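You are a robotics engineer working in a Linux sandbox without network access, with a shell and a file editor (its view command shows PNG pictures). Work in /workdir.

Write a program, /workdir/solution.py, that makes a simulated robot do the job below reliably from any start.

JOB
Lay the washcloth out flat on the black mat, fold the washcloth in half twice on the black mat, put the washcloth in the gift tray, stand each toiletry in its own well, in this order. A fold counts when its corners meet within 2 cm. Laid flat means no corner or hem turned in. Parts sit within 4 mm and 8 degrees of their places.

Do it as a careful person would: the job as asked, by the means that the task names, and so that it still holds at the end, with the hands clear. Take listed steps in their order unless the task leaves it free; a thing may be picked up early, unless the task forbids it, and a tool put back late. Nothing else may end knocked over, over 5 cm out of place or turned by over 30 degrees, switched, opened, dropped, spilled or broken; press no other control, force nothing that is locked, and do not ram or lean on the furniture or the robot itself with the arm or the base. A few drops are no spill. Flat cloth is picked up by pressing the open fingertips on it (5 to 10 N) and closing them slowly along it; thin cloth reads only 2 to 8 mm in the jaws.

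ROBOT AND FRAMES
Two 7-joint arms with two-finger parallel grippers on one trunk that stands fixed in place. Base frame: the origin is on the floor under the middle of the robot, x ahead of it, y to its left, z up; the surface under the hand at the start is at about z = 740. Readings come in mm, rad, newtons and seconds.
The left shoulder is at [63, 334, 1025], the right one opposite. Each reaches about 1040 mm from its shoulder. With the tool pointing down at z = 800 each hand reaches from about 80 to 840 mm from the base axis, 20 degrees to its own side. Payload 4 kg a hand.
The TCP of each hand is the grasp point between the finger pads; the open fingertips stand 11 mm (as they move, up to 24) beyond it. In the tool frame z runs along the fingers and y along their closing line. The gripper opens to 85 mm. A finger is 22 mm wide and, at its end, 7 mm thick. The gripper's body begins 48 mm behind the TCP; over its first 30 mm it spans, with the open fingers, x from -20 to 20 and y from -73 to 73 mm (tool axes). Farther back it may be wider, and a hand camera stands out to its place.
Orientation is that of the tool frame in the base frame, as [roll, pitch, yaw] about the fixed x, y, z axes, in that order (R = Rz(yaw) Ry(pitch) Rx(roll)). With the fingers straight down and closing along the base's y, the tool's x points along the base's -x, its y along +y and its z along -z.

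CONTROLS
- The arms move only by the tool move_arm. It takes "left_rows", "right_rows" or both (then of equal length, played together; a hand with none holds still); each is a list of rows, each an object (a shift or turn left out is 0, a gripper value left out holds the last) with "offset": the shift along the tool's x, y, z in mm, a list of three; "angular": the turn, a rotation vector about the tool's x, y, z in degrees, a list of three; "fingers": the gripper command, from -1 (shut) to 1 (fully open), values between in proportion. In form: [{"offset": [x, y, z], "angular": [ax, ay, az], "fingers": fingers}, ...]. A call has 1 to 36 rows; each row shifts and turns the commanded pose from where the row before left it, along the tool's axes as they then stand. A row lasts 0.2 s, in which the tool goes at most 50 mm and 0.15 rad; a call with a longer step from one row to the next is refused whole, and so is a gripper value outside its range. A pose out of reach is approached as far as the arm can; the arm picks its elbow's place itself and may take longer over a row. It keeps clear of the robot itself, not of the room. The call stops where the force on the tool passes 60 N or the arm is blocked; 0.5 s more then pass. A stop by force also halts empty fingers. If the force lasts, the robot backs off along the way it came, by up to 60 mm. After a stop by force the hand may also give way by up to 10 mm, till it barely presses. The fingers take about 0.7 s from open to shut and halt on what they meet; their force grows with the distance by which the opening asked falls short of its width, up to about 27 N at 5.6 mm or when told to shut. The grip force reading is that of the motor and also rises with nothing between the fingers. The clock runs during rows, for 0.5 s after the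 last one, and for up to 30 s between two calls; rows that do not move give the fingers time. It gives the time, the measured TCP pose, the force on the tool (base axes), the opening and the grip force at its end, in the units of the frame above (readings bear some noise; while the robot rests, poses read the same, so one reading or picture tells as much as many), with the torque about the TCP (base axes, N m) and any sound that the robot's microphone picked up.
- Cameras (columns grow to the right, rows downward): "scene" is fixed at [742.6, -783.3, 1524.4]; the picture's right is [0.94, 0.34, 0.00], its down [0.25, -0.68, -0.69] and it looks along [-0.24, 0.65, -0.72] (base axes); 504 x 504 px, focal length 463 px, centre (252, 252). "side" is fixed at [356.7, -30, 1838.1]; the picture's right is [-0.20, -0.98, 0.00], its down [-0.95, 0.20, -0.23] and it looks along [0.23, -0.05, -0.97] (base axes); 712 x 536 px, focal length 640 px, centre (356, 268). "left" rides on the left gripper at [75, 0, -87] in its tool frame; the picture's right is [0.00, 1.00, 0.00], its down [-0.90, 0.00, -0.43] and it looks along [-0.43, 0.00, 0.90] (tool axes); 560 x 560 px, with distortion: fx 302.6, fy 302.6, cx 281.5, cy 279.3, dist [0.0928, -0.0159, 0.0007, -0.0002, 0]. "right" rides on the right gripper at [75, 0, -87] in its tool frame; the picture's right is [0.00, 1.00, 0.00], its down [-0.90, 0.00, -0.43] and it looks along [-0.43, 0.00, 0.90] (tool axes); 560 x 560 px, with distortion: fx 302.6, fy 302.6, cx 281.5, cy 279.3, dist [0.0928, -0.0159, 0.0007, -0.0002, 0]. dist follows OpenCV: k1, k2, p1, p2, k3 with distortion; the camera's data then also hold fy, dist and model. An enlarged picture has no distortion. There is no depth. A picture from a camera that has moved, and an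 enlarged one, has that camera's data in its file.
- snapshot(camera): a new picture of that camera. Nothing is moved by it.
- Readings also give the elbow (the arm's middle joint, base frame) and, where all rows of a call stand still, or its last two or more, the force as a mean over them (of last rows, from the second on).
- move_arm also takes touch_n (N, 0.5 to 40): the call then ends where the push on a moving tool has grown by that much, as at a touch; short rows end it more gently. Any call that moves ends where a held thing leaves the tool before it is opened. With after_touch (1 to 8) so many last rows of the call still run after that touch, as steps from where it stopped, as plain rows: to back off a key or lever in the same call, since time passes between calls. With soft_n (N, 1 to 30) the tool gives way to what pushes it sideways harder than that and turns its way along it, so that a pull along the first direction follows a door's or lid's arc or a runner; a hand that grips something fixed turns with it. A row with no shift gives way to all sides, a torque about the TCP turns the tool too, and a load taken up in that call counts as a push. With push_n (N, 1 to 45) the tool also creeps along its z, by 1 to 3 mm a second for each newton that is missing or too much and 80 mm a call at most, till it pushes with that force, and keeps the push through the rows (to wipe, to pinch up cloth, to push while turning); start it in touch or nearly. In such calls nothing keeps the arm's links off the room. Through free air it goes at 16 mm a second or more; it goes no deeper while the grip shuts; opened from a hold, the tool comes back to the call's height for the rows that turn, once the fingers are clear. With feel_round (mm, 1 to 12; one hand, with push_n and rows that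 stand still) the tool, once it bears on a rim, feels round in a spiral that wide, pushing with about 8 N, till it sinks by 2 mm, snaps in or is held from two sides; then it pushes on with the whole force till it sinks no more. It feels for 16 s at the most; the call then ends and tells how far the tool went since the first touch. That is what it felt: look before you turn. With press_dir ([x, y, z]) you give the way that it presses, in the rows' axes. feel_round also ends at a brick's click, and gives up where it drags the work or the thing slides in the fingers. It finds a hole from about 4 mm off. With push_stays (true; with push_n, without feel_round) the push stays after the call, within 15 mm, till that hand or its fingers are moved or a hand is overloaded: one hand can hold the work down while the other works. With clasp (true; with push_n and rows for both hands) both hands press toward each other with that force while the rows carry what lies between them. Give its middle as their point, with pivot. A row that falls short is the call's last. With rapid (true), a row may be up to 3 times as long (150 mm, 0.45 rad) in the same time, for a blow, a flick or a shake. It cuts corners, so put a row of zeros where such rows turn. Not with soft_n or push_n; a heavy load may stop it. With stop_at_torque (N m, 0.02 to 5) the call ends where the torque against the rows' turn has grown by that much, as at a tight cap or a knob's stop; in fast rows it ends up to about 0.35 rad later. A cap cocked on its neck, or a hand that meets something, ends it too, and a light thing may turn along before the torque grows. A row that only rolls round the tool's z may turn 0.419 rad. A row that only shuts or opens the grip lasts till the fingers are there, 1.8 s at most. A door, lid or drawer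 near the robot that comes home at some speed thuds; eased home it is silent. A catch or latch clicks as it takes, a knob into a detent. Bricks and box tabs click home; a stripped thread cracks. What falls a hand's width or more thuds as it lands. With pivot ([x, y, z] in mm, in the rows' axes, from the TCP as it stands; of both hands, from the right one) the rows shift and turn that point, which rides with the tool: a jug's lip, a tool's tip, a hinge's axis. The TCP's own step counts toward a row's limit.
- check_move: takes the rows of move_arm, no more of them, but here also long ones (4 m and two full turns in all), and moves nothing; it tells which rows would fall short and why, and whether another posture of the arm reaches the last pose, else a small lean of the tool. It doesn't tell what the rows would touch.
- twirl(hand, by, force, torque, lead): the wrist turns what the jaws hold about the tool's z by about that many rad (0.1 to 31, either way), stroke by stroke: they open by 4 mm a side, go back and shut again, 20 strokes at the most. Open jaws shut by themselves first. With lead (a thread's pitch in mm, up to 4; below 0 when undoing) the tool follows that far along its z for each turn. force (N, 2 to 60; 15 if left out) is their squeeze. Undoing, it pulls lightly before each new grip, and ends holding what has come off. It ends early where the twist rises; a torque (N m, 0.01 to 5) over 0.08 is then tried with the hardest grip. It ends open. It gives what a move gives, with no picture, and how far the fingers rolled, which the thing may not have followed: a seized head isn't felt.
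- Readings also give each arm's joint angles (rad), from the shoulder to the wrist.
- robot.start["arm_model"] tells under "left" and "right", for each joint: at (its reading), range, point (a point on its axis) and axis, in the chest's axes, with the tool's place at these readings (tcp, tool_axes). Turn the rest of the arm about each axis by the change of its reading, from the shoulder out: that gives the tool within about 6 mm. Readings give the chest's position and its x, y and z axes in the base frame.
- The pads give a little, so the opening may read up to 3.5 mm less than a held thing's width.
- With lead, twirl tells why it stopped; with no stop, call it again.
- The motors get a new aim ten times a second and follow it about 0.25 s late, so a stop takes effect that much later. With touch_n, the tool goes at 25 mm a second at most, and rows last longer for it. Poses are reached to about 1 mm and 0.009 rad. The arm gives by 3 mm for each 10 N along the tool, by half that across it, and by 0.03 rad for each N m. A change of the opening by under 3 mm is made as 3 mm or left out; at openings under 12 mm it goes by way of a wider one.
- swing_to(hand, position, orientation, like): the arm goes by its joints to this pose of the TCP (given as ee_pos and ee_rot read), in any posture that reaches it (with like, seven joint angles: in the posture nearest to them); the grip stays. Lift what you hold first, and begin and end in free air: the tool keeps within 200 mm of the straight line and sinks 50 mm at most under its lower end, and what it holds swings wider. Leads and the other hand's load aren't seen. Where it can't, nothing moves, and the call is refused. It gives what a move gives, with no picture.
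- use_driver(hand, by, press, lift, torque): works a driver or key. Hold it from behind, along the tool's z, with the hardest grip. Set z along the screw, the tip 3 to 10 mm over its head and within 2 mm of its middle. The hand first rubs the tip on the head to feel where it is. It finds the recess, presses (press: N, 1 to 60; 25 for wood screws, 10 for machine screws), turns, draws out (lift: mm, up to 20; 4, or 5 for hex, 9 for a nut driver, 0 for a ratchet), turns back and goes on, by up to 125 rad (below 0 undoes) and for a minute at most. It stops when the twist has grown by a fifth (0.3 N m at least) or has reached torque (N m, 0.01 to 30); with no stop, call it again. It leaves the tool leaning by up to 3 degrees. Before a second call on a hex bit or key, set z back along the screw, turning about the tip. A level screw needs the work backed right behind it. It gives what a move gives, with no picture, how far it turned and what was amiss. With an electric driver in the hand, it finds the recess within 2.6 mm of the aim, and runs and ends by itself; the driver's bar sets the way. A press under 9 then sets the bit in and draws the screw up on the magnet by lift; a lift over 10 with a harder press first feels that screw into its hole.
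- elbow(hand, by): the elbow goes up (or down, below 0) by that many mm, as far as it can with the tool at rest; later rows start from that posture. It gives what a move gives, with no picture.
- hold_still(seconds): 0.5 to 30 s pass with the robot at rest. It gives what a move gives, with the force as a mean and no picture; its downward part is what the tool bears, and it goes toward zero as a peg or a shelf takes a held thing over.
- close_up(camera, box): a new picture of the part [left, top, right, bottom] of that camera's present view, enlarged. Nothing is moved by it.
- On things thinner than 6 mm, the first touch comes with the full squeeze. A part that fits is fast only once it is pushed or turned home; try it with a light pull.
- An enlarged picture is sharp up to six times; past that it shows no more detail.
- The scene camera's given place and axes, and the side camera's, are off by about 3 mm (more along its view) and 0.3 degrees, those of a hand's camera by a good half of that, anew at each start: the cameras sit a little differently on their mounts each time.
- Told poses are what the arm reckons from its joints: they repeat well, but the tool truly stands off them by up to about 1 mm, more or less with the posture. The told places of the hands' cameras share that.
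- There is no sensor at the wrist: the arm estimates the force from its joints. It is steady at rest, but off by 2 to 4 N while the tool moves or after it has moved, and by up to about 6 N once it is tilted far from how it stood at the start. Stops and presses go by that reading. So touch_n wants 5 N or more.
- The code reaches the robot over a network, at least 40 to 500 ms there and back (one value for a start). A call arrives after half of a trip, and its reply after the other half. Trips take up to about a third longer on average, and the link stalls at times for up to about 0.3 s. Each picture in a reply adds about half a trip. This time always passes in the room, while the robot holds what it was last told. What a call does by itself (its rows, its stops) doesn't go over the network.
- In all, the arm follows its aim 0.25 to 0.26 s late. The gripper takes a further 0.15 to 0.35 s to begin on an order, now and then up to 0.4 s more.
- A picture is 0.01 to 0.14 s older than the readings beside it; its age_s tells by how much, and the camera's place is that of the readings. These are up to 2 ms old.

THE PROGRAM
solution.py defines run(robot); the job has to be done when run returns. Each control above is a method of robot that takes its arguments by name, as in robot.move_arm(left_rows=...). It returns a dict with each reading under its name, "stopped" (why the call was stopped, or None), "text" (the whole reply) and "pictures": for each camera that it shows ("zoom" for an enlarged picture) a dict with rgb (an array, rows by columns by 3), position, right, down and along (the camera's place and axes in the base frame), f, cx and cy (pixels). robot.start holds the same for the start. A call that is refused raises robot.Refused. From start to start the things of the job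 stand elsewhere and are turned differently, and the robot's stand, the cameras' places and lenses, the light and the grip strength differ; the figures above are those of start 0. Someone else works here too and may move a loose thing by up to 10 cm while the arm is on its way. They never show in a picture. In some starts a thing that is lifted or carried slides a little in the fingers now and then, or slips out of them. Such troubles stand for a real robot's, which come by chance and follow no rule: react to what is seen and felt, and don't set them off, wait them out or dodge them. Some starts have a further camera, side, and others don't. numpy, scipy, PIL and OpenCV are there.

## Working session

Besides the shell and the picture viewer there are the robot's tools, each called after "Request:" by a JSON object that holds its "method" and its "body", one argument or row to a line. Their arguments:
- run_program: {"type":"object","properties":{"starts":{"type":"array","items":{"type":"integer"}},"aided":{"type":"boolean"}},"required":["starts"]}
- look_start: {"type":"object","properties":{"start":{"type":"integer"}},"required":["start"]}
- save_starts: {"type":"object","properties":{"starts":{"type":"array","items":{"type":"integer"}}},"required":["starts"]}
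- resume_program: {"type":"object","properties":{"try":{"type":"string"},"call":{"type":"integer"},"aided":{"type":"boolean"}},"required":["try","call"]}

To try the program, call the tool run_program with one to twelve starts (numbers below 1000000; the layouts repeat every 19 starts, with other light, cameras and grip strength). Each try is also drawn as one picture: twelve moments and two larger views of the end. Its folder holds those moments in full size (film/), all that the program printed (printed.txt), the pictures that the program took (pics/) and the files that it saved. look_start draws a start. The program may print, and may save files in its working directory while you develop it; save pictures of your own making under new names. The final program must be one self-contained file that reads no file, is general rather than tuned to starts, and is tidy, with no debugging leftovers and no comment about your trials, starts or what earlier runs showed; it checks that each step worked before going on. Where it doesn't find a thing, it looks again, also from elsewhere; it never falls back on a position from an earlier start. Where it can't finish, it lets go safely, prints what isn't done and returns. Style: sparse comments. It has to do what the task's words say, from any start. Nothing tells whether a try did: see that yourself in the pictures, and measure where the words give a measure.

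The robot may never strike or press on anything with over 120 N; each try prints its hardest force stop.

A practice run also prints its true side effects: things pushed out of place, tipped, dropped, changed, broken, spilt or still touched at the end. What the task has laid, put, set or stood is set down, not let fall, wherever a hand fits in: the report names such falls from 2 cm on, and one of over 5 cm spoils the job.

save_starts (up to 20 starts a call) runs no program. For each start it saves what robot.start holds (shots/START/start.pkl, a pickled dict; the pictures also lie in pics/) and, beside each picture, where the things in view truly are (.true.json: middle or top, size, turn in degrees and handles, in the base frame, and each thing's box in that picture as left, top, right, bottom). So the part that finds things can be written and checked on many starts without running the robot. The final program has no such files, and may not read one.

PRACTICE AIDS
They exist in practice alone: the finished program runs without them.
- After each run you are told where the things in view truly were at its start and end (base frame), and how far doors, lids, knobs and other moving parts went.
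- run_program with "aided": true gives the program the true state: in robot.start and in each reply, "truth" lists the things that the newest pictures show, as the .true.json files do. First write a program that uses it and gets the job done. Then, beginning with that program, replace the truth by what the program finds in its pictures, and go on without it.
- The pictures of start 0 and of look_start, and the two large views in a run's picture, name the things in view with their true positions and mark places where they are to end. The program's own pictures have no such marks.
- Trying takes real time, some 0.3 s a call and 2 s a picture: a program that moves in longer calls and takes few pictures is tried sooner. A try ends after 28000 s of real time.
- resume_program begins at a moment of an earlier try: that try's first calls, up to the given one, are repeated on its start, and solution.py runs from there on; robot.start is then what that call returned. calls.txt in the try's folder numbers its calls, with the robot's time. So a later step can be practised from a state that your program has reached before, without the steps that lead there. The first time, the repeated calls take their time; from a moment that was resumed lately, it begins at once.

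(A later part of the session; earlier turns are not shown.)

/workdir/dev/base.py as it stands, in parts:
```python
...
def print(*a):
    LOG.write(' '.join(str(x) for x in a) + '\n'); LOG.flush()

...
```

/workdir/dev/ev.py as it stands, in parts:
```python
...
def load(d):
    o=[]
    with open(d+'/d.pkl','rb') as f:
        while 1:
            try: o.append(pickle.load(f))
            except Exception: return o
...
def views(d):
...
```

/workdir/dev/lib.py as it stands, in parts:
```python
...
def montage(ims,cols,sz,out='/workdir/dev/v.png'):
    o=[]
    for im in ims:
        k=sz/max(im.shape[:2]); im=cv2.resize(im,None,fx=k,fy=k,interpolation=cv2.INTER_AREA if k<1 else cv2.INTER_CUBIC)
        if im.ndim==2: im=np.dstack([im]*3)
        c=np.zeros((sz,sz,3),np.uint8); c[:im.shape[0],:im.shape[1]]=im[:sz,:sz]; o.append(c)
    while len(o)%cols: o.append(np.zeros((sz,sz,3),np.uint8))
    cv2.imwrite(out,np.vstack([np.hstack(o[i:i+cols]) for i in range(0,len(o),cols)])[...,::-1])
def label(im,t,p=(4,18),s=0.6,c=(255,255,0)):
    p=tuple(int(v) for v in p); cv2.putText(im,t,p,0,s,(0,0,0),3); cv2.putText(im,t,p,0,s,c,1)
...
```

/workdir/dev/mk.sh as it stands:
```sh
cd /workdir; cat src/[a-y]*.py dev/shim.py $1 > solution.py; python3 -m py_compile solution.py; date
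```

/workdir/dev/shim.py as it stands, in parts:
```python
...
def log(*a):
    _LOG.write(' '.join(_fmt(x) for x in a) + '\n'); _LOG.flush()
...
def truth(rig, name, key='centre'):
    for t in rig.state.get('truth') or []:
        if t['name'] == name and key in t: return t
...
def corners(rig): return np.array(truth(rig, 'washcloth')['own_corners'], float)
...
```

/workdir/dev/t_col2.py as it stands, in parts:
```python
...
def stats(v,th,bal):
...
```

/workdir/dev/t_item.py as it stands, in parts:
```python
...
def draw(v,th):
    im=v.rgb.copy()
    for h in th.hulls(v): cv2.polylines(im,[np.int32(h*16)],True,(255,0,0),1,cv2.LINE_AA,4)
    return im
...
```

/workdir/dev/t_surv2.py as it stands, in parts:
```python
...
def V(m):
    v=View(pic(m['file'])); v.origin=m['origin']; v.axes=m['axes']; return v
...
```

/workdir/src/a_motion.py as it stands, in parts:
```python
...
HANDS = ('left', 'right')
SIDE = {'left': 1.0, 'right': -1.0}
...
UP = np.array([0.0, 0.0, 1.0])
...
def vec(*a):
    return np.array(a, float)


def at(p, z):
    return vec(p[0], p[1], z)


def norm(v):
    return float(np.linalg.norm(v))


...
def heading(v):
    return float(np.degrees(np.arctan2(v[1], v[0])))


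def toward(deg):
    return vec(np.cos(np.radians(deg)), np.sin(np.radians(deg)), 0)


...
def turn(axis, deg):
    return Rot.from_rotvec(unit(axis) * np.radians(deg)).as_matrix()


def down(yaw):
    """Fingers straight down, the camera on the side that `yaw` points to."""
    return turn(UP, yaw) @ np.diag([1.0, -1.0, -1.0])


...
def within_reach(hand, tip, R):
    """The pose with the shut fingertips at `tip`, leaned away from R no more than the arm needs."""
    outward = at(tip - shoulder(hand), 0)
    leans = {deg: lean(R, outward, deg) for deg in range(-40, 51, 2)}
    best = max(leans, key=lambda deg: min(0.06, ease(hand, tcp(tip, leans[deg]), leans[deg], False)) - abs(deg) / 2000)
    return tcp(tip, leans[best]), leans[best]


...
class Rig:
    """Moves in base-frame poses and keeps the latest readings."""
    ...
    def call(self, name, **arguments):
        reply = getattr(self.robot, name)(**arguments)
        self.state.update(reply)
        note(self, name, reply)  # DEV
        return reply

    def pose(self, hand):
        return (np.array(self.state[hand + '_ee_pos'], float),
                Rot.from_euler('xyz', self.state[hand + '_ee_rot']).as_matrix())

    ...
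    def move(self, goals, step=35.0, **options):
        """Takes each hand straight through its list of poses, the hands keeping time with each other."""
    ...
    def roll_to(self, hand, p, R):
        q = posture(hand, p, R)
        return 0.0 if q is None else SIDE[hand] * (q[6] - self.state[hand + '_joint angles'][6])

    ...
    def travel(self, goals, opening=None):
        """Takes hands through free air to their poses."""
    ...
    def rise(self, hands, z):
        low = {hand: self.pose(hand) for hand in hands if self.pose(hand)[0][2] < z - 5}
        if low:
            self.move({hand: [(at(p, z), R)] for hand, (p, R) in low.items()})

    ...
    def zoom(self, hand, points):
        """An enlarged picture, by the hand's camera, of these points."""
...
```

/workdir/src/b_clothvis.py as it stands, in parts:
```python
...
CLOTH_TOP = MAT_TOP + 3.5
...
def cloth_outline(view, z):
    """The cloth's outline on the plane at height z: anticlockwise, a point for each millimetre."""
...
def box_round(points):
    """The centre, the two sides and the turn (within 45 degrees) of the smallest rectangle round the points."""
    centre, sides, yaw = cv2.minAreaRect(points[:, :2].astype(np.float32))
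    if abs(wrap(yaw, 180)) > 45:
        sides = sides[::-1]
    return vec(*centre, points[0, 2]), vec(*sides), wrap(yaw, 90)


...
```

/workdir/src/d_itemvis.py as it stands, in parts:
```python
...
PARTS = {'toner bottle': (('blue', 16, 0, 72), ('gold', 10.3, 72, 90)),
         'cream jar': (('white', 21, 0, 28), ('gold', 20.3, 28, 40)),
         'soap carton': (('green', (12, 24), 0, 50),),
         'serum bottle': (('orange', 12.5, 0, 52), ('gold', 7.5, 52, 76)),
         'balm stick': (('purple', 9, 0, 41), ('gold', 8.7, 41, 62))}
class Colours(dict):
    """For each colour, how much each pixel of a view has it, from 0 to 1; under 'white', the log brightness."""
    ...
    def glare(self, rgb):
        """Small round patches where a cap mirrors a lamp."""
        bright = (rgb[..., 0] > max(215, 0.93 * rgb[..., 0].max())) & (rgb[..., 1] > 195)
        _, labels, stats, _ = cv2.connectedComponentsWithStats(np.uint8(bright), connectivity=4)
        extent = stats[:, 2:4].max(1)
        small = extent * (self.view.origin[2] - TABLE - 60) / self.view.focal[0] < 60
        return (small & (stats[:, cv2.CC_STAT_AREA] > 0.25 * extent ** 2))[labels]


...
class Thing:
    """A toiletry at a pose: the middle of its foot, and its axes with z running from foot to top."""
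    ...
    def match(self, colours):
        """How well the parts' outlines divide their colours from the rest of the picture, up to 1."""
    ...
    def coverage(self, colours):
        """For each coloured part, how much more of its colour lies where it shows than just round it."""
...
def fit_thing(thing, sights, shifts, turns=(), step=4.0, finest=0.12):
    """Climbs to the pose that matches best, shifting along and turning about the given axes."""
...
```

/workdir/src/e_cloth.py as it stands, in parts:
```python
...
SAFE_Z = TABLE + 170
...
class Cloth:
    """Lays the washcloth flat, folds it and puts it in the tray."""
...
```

View /workdir/start0/pics/000_scene.png

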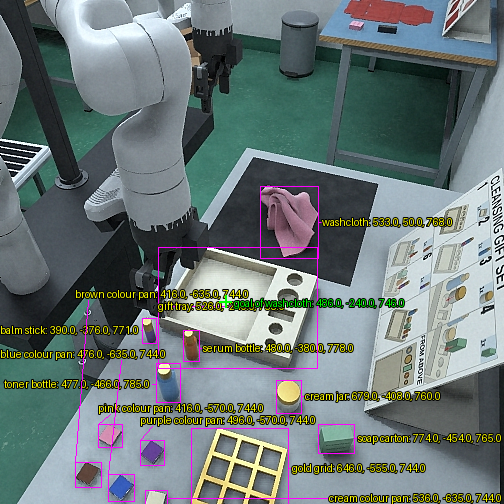

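```bash
cd /workdir/dev && cat > t_cov.py <<'EOF'
from t_surv2 import *
d='/workdir/runs/016_start20'; M=[m for m in views(d) if m['cast'] is not None]
ims=[]
for m in M:
    for t in m['truth']:
        if 'zoom' in m['file'] and t['name'] in PARTS and t['foot_top_z'][0]<742 and t['tilt']==0 and norm((m['pose'][0]-t['centre'])[:2])<25:
            v=V(m); c=Colours(v,m['cast']); t0=Thing(t['name'],at(t['centre'],740),turn(UP,t['yaw']))
            th=fit_thing(t0,[c],np.eye(3)[:2],[UP],2)
            print(m['n'],m['file'].split('/')[-1],t['name'],np.round(t0.coverage(c),2),np.round(th.coverage(c),2),round(t0.match(c),2),(th.foot-t0.foot))
            ims.append(draw(v,th))
montage(ims[:12],6,260)
EOF
python3 t_cov.py; ls /workdir/runs/016_start20/pics | grep png | tr '\n' ' '
```

```text
20 025_zoom.png toner bottle [0.9 0.7] [0.9 0.9] 0.53 [0.3 1.6 0. ]
22 027_zoom.png toner bottle [0.9 0.8] [0.9 0.9] 0.62 [0.1 0.9 0. ]
24 029_zoom.png toner bottle [0.9 0.7] [0.9 0.7] 0.64 [0.2 0.5 0. ]
36 043_zoom.png cream jar [0.9] [0.9] 0.45 [0.2 0.7 0. ]
38 046_zoom.png cream jar [0.] [0.] 0.06 [-0.2  1.2  0. ]
40 048_zoom.png cream jar [0.] [0.] 0.07 [-0.4  1.5  0. ]
52 063_zoom.png soap carton [1.] [1.] 0.88 [0.4 0.3 0. ]
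54 065_zoom.png soap carton [1.] [1.] 0.89 [-0.4  0.4  0. ]
56 068_zoom.png soap carton [0.9] [1.] 0.9 [-0.2  0.6  0. ]
68 082_zoom.png serum bottle [0.7 0.7] [0.7 0.7] 0.57 [-0.3  0.4  0. ]
70 085_zoom.png serum bottle [0.8 0.8] [0.9 0.9] 0.68 [-0.5  0.3  0. ]
72 087_zoom.png serum bottle [0.7 0.7] [0.7 0.7] 0.59 [-0.3  1.   0. ]
84 102_zoom.png balm stick [0.7 0.8] [0.7 0.9] 0.49 [-0.9  0.5  0. ]
86 104_zoom.png balm stick [0.9 0. ] [0.9 0. ] 0.21 [-0.9  0.4  0. ]
88 106_zoom.png balm stick [0.8 0. ] [0.9 0. ] 0.21 [-1.   0.6  0. ]
000_left.png 000_right.png 000_scene.png 000_side.png 002_left.png 006_right.png 009_right.png 011_right.png 014_right.png 017_right.png 020_right.png 022_right.png 025_zoom.png 027_zoom.png 029_zoom.png 034_right.png 036_zoom.png 041_right.png 043_zoom.png 046_zoom.png 048_zoom.png 053_right.png 056_zoom.png 061_right.png 063_zoom.png 065_zoom.png 068_zoom.png 073_right.png 075_zoom.png 080_right.png 082_zoom.png 085_zoom.png 087_zoom.png 092_right.png 094_zoom.png 099_right.png 102_zoom.png 104_zoom.png 106_zoom.png 111_right.png 113_zoom.png 118_right.png 
```

View /workdir/dev/v.png

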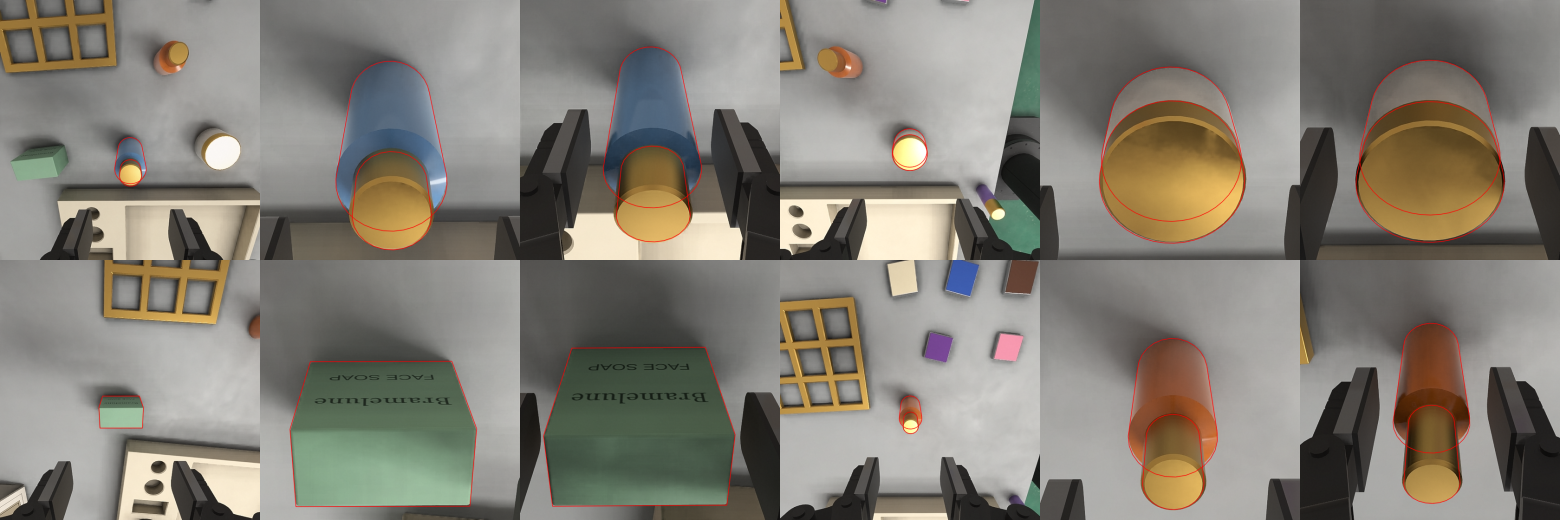

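```bash
cd /workdir && python3 - <<'EOF'
import re
p='src/d_itemvis.py'; s=open(p).read()
s=s.replace("return (small & (stats[:, cv2.CC_STAT_AREA] > 0.25 * extent ** 2))[labels]","return bright & (small & (stats[:, cv2.CC_STAT_AREA] > 0.25 * extent ** 2))[labels]")
open(p,'w').write(s)
EOF
grep -h -E "PARAM|RESULT|TROUBLE" runs/010_start{7,10,11,12,13,16,17,18}/log.txt | cut -c1-200; cat dev/tile.py; ls runs/010_start12 runs/01[1-4]_start12 | tr '\n' ' '; grep -h -E "RESULT" runs/01[1-4]_start12/log.txt | cut -c1-200
python3 dev/tile.py dev/v.png 4 400 runs/010_start{10,12,16,18}/view_f1.jpg runs/010_start{10,12,16,18}/view_f2.jpg 2>&1 | tail -1
```

```text
PARAM {'fold': 'bis', 'inset': 36, 'jaws2': 60, 'x2': -10, 'over2': 5}
RESULT flat #50 0.99 [5.8, -16.3, 3.5] -2.62
RESULT f1 #65  3-0[-21,0,14] 2-1[-4,4,12] open 0.51 top 762 (378.00, 217.00, 749.00) ([374.7, 214.4, 752.0], [147.5, 287.5], 0.72)
RESULT f2 #81 maxxy 24 max3 28 [[-20,1,0],[-17,0,10],[-16,-18,16]] open 0.27 top 779 (377.00, 287.00, 754.00) ([373.8, 284.2, 752.0], [147.3, 147.3], 2.10)
PARAM {'fold': 'perp', 'inset': 46, 'jaws2': 60, 'x2': -10, 'over2': 5}
TROUBLE the washcloth is not laid flat
PARAM {'fold': 'bis', 'inset': 36, 'jaws2': 75, 'x2': -10, 'over2': 5}
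RESULT flat #32 0.98 [-12.8, 15.3, 3.5] 9.29
RESULT f1 #46  0-3[42,14,16] 1-2[37,8,2] open 0.45 top 770 (465.00, 185.00, 750.00) ([464.4, 181.6, 752.0], [131.2, 285.2], 9.80)
RESULT f2 #61 maxxy 55 max3 62 [[46,18,15],[52,19,28],[7,-6,38]] open 0.23 top 789 (453.00, 253.00, 758.00) ([447.6, 252.9, 752.0], [134.1, 152.1], 12.53)
PARAM {'fold': 'perp', 'inset': 46, 'jaws2': 75, 'x2': -10, 'over2': 5}
RESULT flat #33 0.97 [5.6, 5.1, 3.5] 7.57
RESULT f1 #48  0-3[-8,3,21] 1-2[2,-9,11] open 0.50 top 766 (433.00, 223.00, 749.00) ([432.5, 220.6, 752.0], [142.3, 282.8], 9.35)
RESULT f2 #64 maxxy 24 max3 24 [[-10,-2,5],[-4,15,12],[-3,-9,17]] open 0.27 top 780 (421.00, 293.00, 755.00) ([420.3, 294.8, 752.0], [145.5, 152.8], 8.92)
PARAM {'fold': 'bis', 'inset': 36, 'jaws2': 60, 'x2': -25, 'over2': 5}
RESULT flat #34 0.98 [-9.4, 5.8, 3.5] 6.15
RESULT f1 #48  0-3[-13,-47,8] 1-2[-31,-50,14] open 0.45 top 776 (442.00, 47.00, 753.00) ([441.5, 48.1, 752.0], [151.6, 318.7], 5.69)
RESULT f2 #64 maxxy 196 max3 196 [[-12,49,0],[-11,-147,0],[11,46,0]] open 0.29 top 798 (428.00, 108.00, 761.00) ([425.7, 98.3, 752.0], [122.2, 220.4], 3.98)
PARAM {'fold': 'perp', 'inset': 46, 'jaws2': 60, 'x2': -25, 'over2': 5}
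TROUBLE the washcloth is not laid flat
PARAM {'fold': 'bis', 'inset': 36, 'jaws2': 75, 'x2': -25, 'over2': 5}
RESULT flat #33 0.98 [6.0, 7.6, 3.5] 8.66
RESULT f1 #48  0-3[42,11,16] 1-2[36,5,5] open 0.46 top 770 (383.00, 176.00, 750.00) ([386.1, 174.4, 752.0], [129.4, 285.7], 9.03)
RESULT f2 #63 maxxy 53 max3 62 [[45,17,15],[51,17,31],[6,-9,40]] open 0.23 top 787 (372.00, 245.00, 758.00) ([369.2, 246.0, 752.0], [132.1, 149.5], 12.18)
PARAM {'fold': 'perp', 'inset': 46, 'jaws2': 75, 'x2': -25, 'over2': 5}
TROUBLE the washcloth is not laid flat
import sys,cv2,numpy as np,glob,os
# tile.py out cols size files...
out,cols,sz=sys.argv[1],int(sys.argv[2]),int(sys.argv[3])
ims=[]
for f in sys.argv[4:]:
    im=cv2.imread(f); k=sz/max(im.shape[:2]); im=cv2.resize(im,None,fx=k,fy=k,interpolation=cv2.INTER_AREA if k<1 else cv2.INTER_CUBIC)
    c=np.zeros((sz,sz,3),np.uint8); c[:im.shape[0],:im.shape[1]]=im[:sz,:sz]
    p=f.split('/'); lab=(p[1].split('_start')[-1]+':' if p[0]=='runs' else '')+os.path.basename(f)[:-4]
    cv2.putText(c,lab,(3,14),0,0.5,(0,0,0),3); cv2.putText(c,lab,(3,14),0,0.5,(0,255,255),1); ims.append(c)
while len(ims)%cols: ims.append(np.zeros((sz,sz,3),np.uint8))
cv2.imwrite(out,np.vstack([np.hstack(ims[i:i+cols]) for i in range(0,len(ims),cols)]))
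runs/010_start12: calls.txt film film.png log.txt pics printed.txt show_027.jpg show_043.jpg show_057.jpg show_059.jpg solution.py view_f1.jpg view_f2.jpg  runs/011_start12: calls.txt film film.png log.txt pics printed.txt show_013.jpg show_015.jpg show_017.jpg show_019.jpg solution.py view_f2.jpg view_in.jpg  runs/012_start12: calls.txt film film.png log.txt pics printed.txt show_013.jpg show_015.jpg show_017.jpg show_019.jpg solution.py view_f2.jpg view_in.jpg  runs/013_start12: calls.txt film film.png log.txt pics printed.txt show_014.jpg show_016.jpg show_018.jpg show_020.jpg solution.py view_f2.jpg view_in.jpg  runs/014_start12: calls.txt film film.png log.txt pics printed.txt show_014.jpg show_016.jpg show_018.jpg show_020.jpg solution.py view_f2.jpg view_in.jpg RESULT f2 #3 maxxy 24 max3 24 [[-10,-2,5],[-4,15,12],[-3,-9,17]] open 0.27 top 780 (421.00, 293.00, 755.00) ([420.3, 294.9, 752.0], [145.3, 152.1], 8.91)
RESULT air #15 maxxy 28 max3 29 [[-8,3,5],[-27,8,10],[-20,-16,14]] open 0.12 top 927 (388.00, 282.00, 865.00) 
RESULT in #23 maxxy 50 max3 50 [[-23,-26,0],[26,-16,0],[20,-6,5]] open 0.25 top 786 (436.00, -108.00, 765.00) ([438.5, -114.9, 752.0], [142.5, 158.2], 12.85)
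RESULT f2 #3 maxxy 24 max3 24 [[-10,-2,5],[-4,15,12],[-3,-9,17]] open 0.27 top 780 (421.00, 293.00, 755.00) ([420.6, 294.8, 752.0], [146.1, 153.0], 8.85)
RESULT air #15 maxxy 23 max3 29 [[-8,4,3],[-20,12,18],[-15,1,23]] open 0.13 top 1014 (442.00, 285.00, 936.00) 
RESULT in #23 maxxy 32 max3 39 [[-13,14,1],[-17,25,7],[-32,4,23]] open 0.24 top 803 (418.00, -75.00, 767.00) ([427.9, -75.5, 752.0], [145.6, 151.7], 2.43)
RESULT f2 #3 maxxy 24 max3 24 [[-10,-2,5],[-4,15,12],[-3,-9,17]] open 0.27 top 780 (421.00, 293.00, 755.00) ([420.6, 294.8, 752.0], [146.1, 153.0], 8.85)
RESULT air #16 maxxy 20 max3 49 [[-11,17,8],[-16,6,17],[-17,11,45]] open 0.13 top 928 (415.00, 328.00, 872.00) 
RESULT in #24 maxxy 33 max3 33 [[-20,8,1],[-12,31,3],[-18,6,13]] open 0.26 top 783 (440.00, -105.00, 762.00) ([445.8, -106.8, 752.0], [151.1, 153.2], 3.97)
RESULT f2 #3 maxxy 24 max3 24 [[-10,-2,5],[-4,15,12],[-3,-9,17]] open 0.27 top 780 (421.00, 293.00, 755.00) ([420.5, 294.8, 752.0], [146.0, 153.0], 8.86)
RESULT air #16 maxxy 31 max3 38 [[-11,1,2],[-26,-17,22],[-4,4,25]] open 0.13 top 1003 (405.00, 268.00, 919.00) 
RESULT in #24 maxxy 38 max3 39 [[-29,-25,4],[-5,-1,7],[0,0,12]] open 0.22 top 796 (446.00, -87.00, 767.00) ([452.8, -93.1, 752.0], [152.5, 138.6], 10.87)
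AttributeError: 'NoneType' object has no attribute 'shape'
```

```bash
cd /workdir && python3 dev/tile.py dev/v.png 5 330 runs/010_start12/{show_043,view_f1,show_057,show_059,view_f2}.jpg runs/013_start12/{show_014,show_016,show_018,show_020,view_in}.jpg; grep -h TRUTH runs/010_start12/log.txt | python3 -c "
import sys
T=eval(sys.stdin.read()[6:])
for t in T:
    if 'cloth' in t['name']: print(t)
"; python3 - <<'EOF'
import json
for t in json.load(open('/workdir/shots/0/pics/000_scene.true.json')) if 1 else []:
    pass
d=json.load(open('/workdir/shots/0/pics/000_scene.true.json'))
d=d if isinstance(d,list) else d.get('things',d)
for t in d:
    if 'cloth' in t['name']: print(t)
EOF
```

```text
{'name': 'washcloth', 'centre': [421.0, 293.0, 755.0], 'corners': [[346.0, 358.0, 757.0], [364.0, 221.0, 753.0], [500.0, 244.0, 760.0], [475.0, 368.0, 756.0]], 'top_z': 780.0, 'own_corners': [[340.0, 341.0, 750.0], [346.0, 358.0, 757.0], [347.0, 334.0, 762.0], [350.0, 343.0, 745.0]], 'lies_open': 0.27}
{'name': 'washcloth', 'centre': [533.0, 50.0, 768.0], 'corners': [[455.0, 121.0, 757.0], [572.0, -81.0, 745.0], [621.0, -20.0, 783.0], [571.0, 128.0, 763.0]], 'top_z': 807.0, 'own_corners': [[538.0, 116.0, 749.0], [492.0, 31.0, 745.0], [572.0, -81.0, 745.0], [579.0, 120.0, 745.0]], 'lies_open': 0.29, 'box': [260, 186, 318, 258]}
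```

View /workdir/dev/v.png

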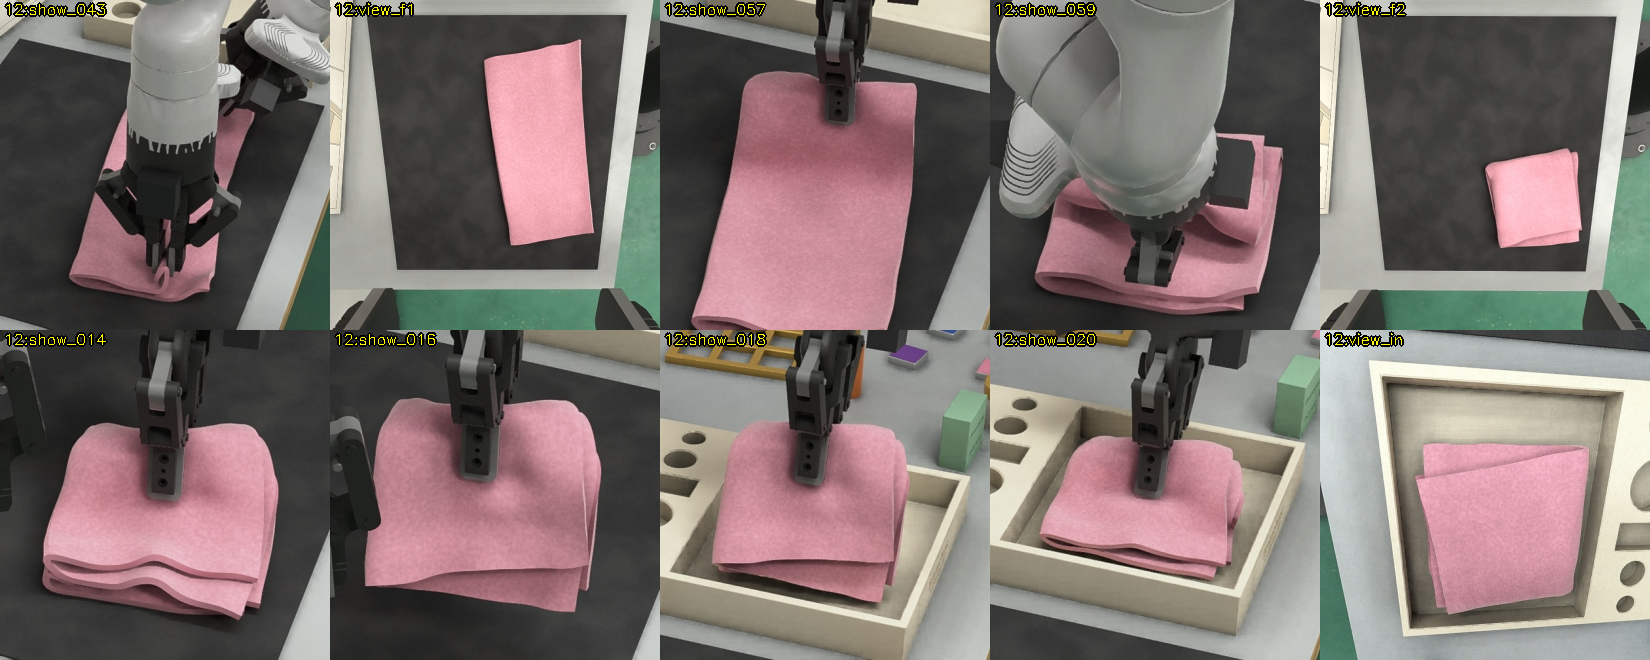

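```bash
cd /workdir && python3 - <<'EOF'
import re,glob,numpy as np,sys,cv2
sys.path.insert(0,'dev'); from lib import *
ims=[]
for s in (7,10,11,12,13,16,17,18):
    d=f'runs/010_start{s}'; C=None; nz=0
    zs=sorted(glob.glob(d+'/pics/*zoom.png'))
    for l in open(d+'/log.txt'):
        m=re.search(r'\| C (.*) o([\d.]+) top(\d+)',l)
        if m: C=np.array([[int(v) for v in p.split(',')] for p in m[1].split()]); o=m[2],m[3]
        if ' close' in l[:12]: nz+=1
        if l.startswith('FLAT') and float(o[0])>0.8:
            c=C-C.mean(0); c=c[np.argsort(np.arctan2(c[:,1],c[:,0])%(2*np.pi))]
            print(s,o,l.split()[1],'spans far,left,near,right',np.linalg.norm(c-np.roll(c,1,0),axis=1).astype(int),'diag',(np.linalg.norm(c[:2]-c[2:],axis=1)/2**.5).astype(int),C[:,2]-745)
            if nz<=len(zs): im=pic(zs[nz-1])['rgb']; label(im,f'{s} {o}',(4,30),1); ims.append(im)
montage(ims[:10],5,330)
EOF
```

```text
7 ('0.97', '754') 0.96 spans far,left,near,right [275 267 267 266] diag [262 275] [0 0 7 5]
7 ('0.99', '757') 0.97 spans far,left,near,right [277 269 264 267] diag [268 270] [ 5 12  0  2]
10 ('0.97', '756') 0.94 spans far,left,near,right [277 268 254 272] diag [269 267] [ 0  0 11  0]
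10 ('0.97', '761') 0.94 spans far,left,near,right [277 272 257 267] diag [264 272] [ 0 16  0  2]
10 ('0.98', '757') 0.95 spans far,left,near,right [278 268 260 267] diag [266 271] [ 0  0 11 11]
11 ('0.98', '754') 0.97 spans far,left,near,right [278 267 261 270] diag [269 269] [0 0 9 0]
12 ('0.97', '757') 0.96 spans far,left,near,right [279 270 259 268] diag [271 267] [0 0 8 9]
13 ('0.98', '752') 0.97 spans far,left,near,right [278 268 261 273] diag [270 270] [2 0 7 2]
16 ('0.98', '767') 0.95 spans far,left,near,right [279 274 250 271] diag [270 267] [0 0 9 3]
16 ('0.97', '759') 0.94 spans far,left,near,right [277 269 259 272] diag [267 271] [6 7 0 0]
16 ('0.97', '759') 0.95 spans far,left,near,right [277 269 262 267] diag [269 268] [ 0  0 11  8]
17 ('0.98', '760') 0.97 spans far,left,near,right [278 268 259 271] diag [270 268] [0 0 8 4]
18 ('0.97', '756') 0.96 spans far,left,near,right [276 267 259 271] diag [268 268] [4 0 9 0]
18 ('0.96', '759') 0.95 spans far,left,near,right [277 271 257 264] diag [265 269] [ 6 14  0  4]
18 ('0.96', '754') 0.95 spans far,left,near,right [278 269 257 268] diag [268 268] [0 0 8 0]
```

View /workdir/dev/v.png

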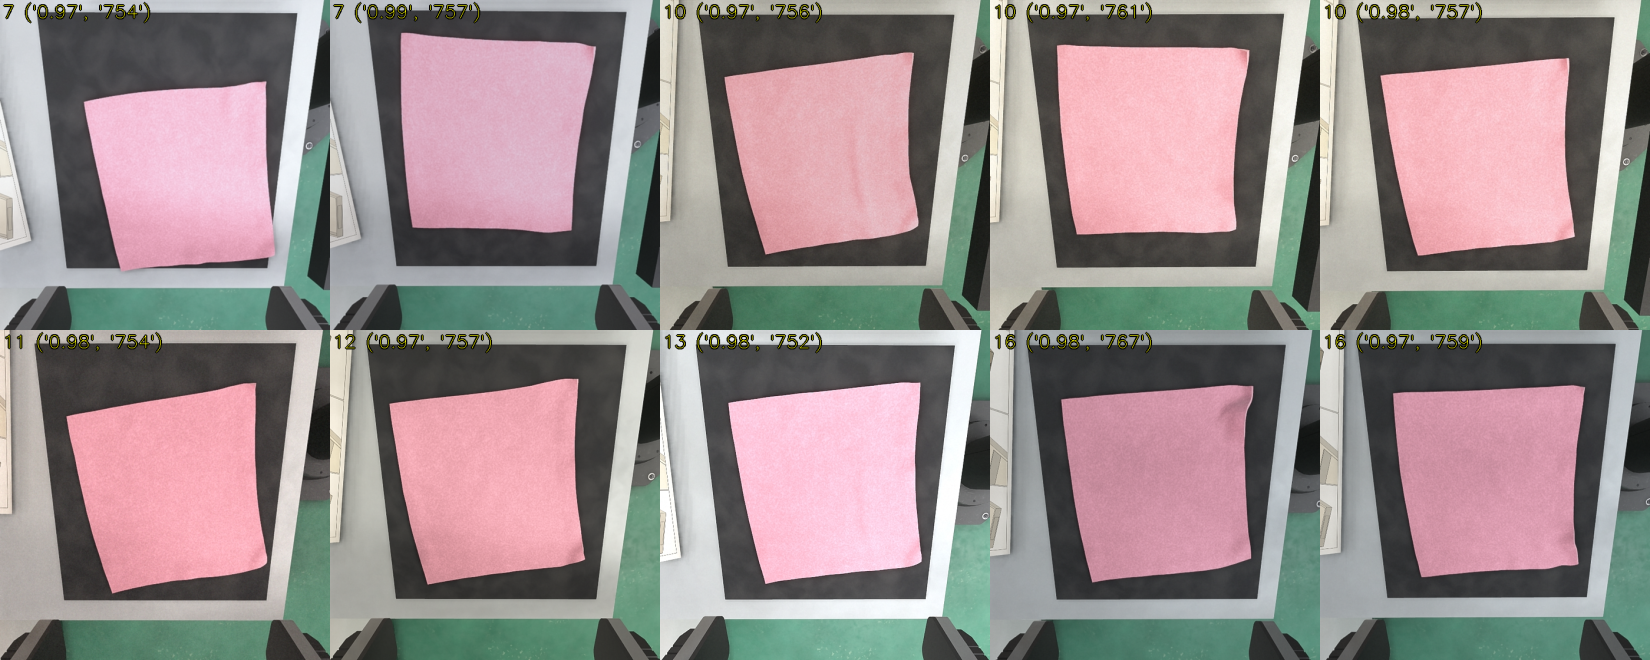

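```bash
cd /workdir && cat >> dev/shim.py <<'EOF'
def flat_result(rig, tag):
    t = truth(rig, 'washcloth')
    if not t: return
    C = corners(rig); c = C - C.mean(0); o = np.argsort(np.arctan2(c[:, 1], c[:, 0]) % (2 * np.pi)); c = c[o]
    log('RESULT', tag, '#%d' % _N[0], 'open', t['lies_open'], 'top', int(t['top_z']), 'spans', str(np.linalg.norm((c - np.roll(c, 1, 0))[:, :2], axis=1).astype(int)), 'diag', str((np.linalg.norm((c[:2] - c[2:])[:, :2], axis=1) / 2 ** .5).astype(int)), 'z', str((C[o, 2] - 745).astype(int)), 'at', str(C.mean(0)[:2].astype(int)), 'yaw %d' % (heading(c[0] - c[3]) - 90))
EOF
cat > dev/e12.py <<'EOF'
def run(robot):
    rig = Rig(robot); cl = Cloth(rig); cl.mat = vec(501, 230, 742); cl.yaw = 0.0
    for k, (inside, dy, dx) in enumerate(((12, 0, 0), (16, 14, 8), (16, 14, 4))):
        view = cl.view('left'); flat_result(rig, 'before'); cv2.imwrite('view_%d.jpg' % k, view.rgb[..., ::-1])
        outline = cloth_outline(view, CLOTH_TOP); centre, sides, yaw = box_round(outline)
        goals = {}
        for h in HANDS:
            out = toward(yaw + 135 * SIDE[h]); tip = outline[np.argmax(outline @ out)] - out * inside
            R = min((down(yaw + a) for a in (0, 90, 180, 270)), key=lambda R: abs(rig.roll_to(h, tip, R)))
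            goals[h] = tip, R
        rig.travel({h: within_reach(h, t + UP * 80, R) for h, (t, R) in goals.items()}, 0)
        rig.move({h: [within_reach(h, t + UP * 6, R)] for h, (t, R) in goals.items()}, 25)
        rig.call('move_arm', left_rows=[{}] * 5, right_rows=[{}] * 5, push_n=5); flat_result(rig, 'pressed')
        if dy:
            rig.move({h: [(rig.pose(h)[0] + toward(yaw + 90) * SIDE[h] * dy - toward(yaw) * dx, rig.pose(h)[1])] for h in HANDS}, 3, push_n=5); flat_result(rig, 'dragged')
        rig.rise(HANDS, SAFE_Z)
    view = cl.view('left'); flat_result(rig, 'end'); cv2.imwrite('view_3.jpg', view.rgb[..., ::-1])
EOF
sh dev/mk.sh dev/e12.py
```

```text
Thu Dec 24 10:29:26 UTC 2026
```

Request:
{"method": "resume_program", "body": {
  "try": "010_start12",
  "call": 33,
  "aided": true
}}

```text
start 12: the program ran to its end; ended at 100 s after 23 calls; force stops 0; side effects: none; picture: runs/017_start12/film.png
truly, at the start (base frame, mm): washcloth middle [496.0, 231.0, 766.0], its own corners [[491.0, 296.0, 749.0], [452.0, 204.0, 745.0], [568.0, 100.0, 745.0], [510.0, 297.0, 745.0]], 30% lying open; gift tray top [436.0, -90.0, 746.0], turned -90.0 degrees; toner bottle middle [654.0, -234.0, 785.0], turned -76.0 degrees; cream jar middle [342.0, -345.0, 760.0], turned 162.0 degrees; soap carton middle [365.0, -278.0, 765.0], turned 175.0 degrees; serum bottle middle [483.0, -346.0, 778.0], turned -171.0 degrees; balm stick middle [704.0, -277.0, 771.0], turned -173.0 degrees; purple colour pan middle [446.0, -420.0, 744.0], turned -103.0 degrees; pink colour pan middle [366.0, -420.0, 744.0], turned -96.0 degrees; gold grid middle [596.0, -405.0, 744.0], turned -87.0 degrees; cream colour pan middle [486.0, -485.0,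 744.0], turned -81.0 degrees; blue colour pan middle [426.0, -485.0, 744.0], turned -103.0 degrees; gift tray middle [476.0, -90.0, 758.0], turned -90.0 degrees; brown colour pan middle [366.0, -485.0, 744.0], turned -93.0 degrees; palette lid middle [631.0, -620.0, 839.0], turned to 112.0 degrees (shut 0.0, open 112.0); leaflet middle [810.0, 90.0, 873.0], turned -103.0 degrees
truly, at the end (base frame, mm): washcloth middle [506.0, 234.0, 745.0], its own corners [[620.0, 391.0, 745.0], [655.0, 114.0, 745.0], [386.0, 77.0, 749.0], [348.0, 351.0, 749.0]], 99% lying open; black mat top [501.0, 230.0, 742.0], turned -90.0 degrees; gift tray top [436.0, -90.0, 746.0], turned -90.0 degrees; toner bottle middle [654.0, -234.0, 785.0], turned -76.0 degrees; cream jar middle [342.0, -345.0, 760.0], turned 162.0 degrees; soap carton middle [365.0, -278.0, 765.0], turned 175.0 degrees; serum bottle middle [483.0, -346.0, 778.0], turned -171.0 degrees; balm stick middle [704.0, -277.0, 771.0], turned -173.0 degrees; gift tray middle [476.0, -90.0, 758.0], turned -90.0 degrees; leaflet middle [810.0, 90.0, 873.0], turned -103.0 degrees
truly, parts that move: palette lid turns from 0 (shut) to 112 (open) degrees: 112 at the start, 112 to 112 on the way, 112 at the end
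```

```bash
cd /workdir && d=$(ls -d runs/* | tail -1); echo $d; grep -E "RESULT|>>" $d/log.txt | cut -c1-170
```

```text
runs/017_start12
RESULT before #3 open 0.97 top 757 spans [279 270 259 268] diag [271 267] z [0 9 8 0] at [504 233] yaw 7
RESULT pressed #6 open 0.98 top 750 spans [279 273 261 270] diag [272 269] z [ 0  0 -2  0] at [503 233] yaw 7
RESULT before #9 open 0.98 top 752 spans [279 272 261 270] diag [272 268] z [0 6 6 0] at [503 233] yaw 7
RESULT pressed #12 open 0.98 top 750 spans [279 273 263 271] diag [273 269] z [ 0  0 -1  0] at [502 233] yaw 7
RESULT dragged #13 open 0.99 top 747 spans [279 277 276 275] diag [279 274] z [ 0 -1 -2  0] at [500 232] yaw 7
RESULT before #16 open 0.99 top 752 spans [279 275 274 272] diag [276 273] z [0 5 4 0] at [502 233] yaw 7
RESULT pressed #19 open 0.99 top 748 spans [279 276 274 272] diag [276 274] z [ 0  0 -1  0] at [501 233] yaw 7
RESULT dragged #20 open 1.00 top 747 spans [279 276 278 272] diag [277 275] z [ 0 -1 -2  0] at [501 233] yaw 7
RESULT end #23 open 0.99 top 751 spans [279 274 276 271] diag [276 274] z [0 4 4 0] at [502 233] yaw 7
```

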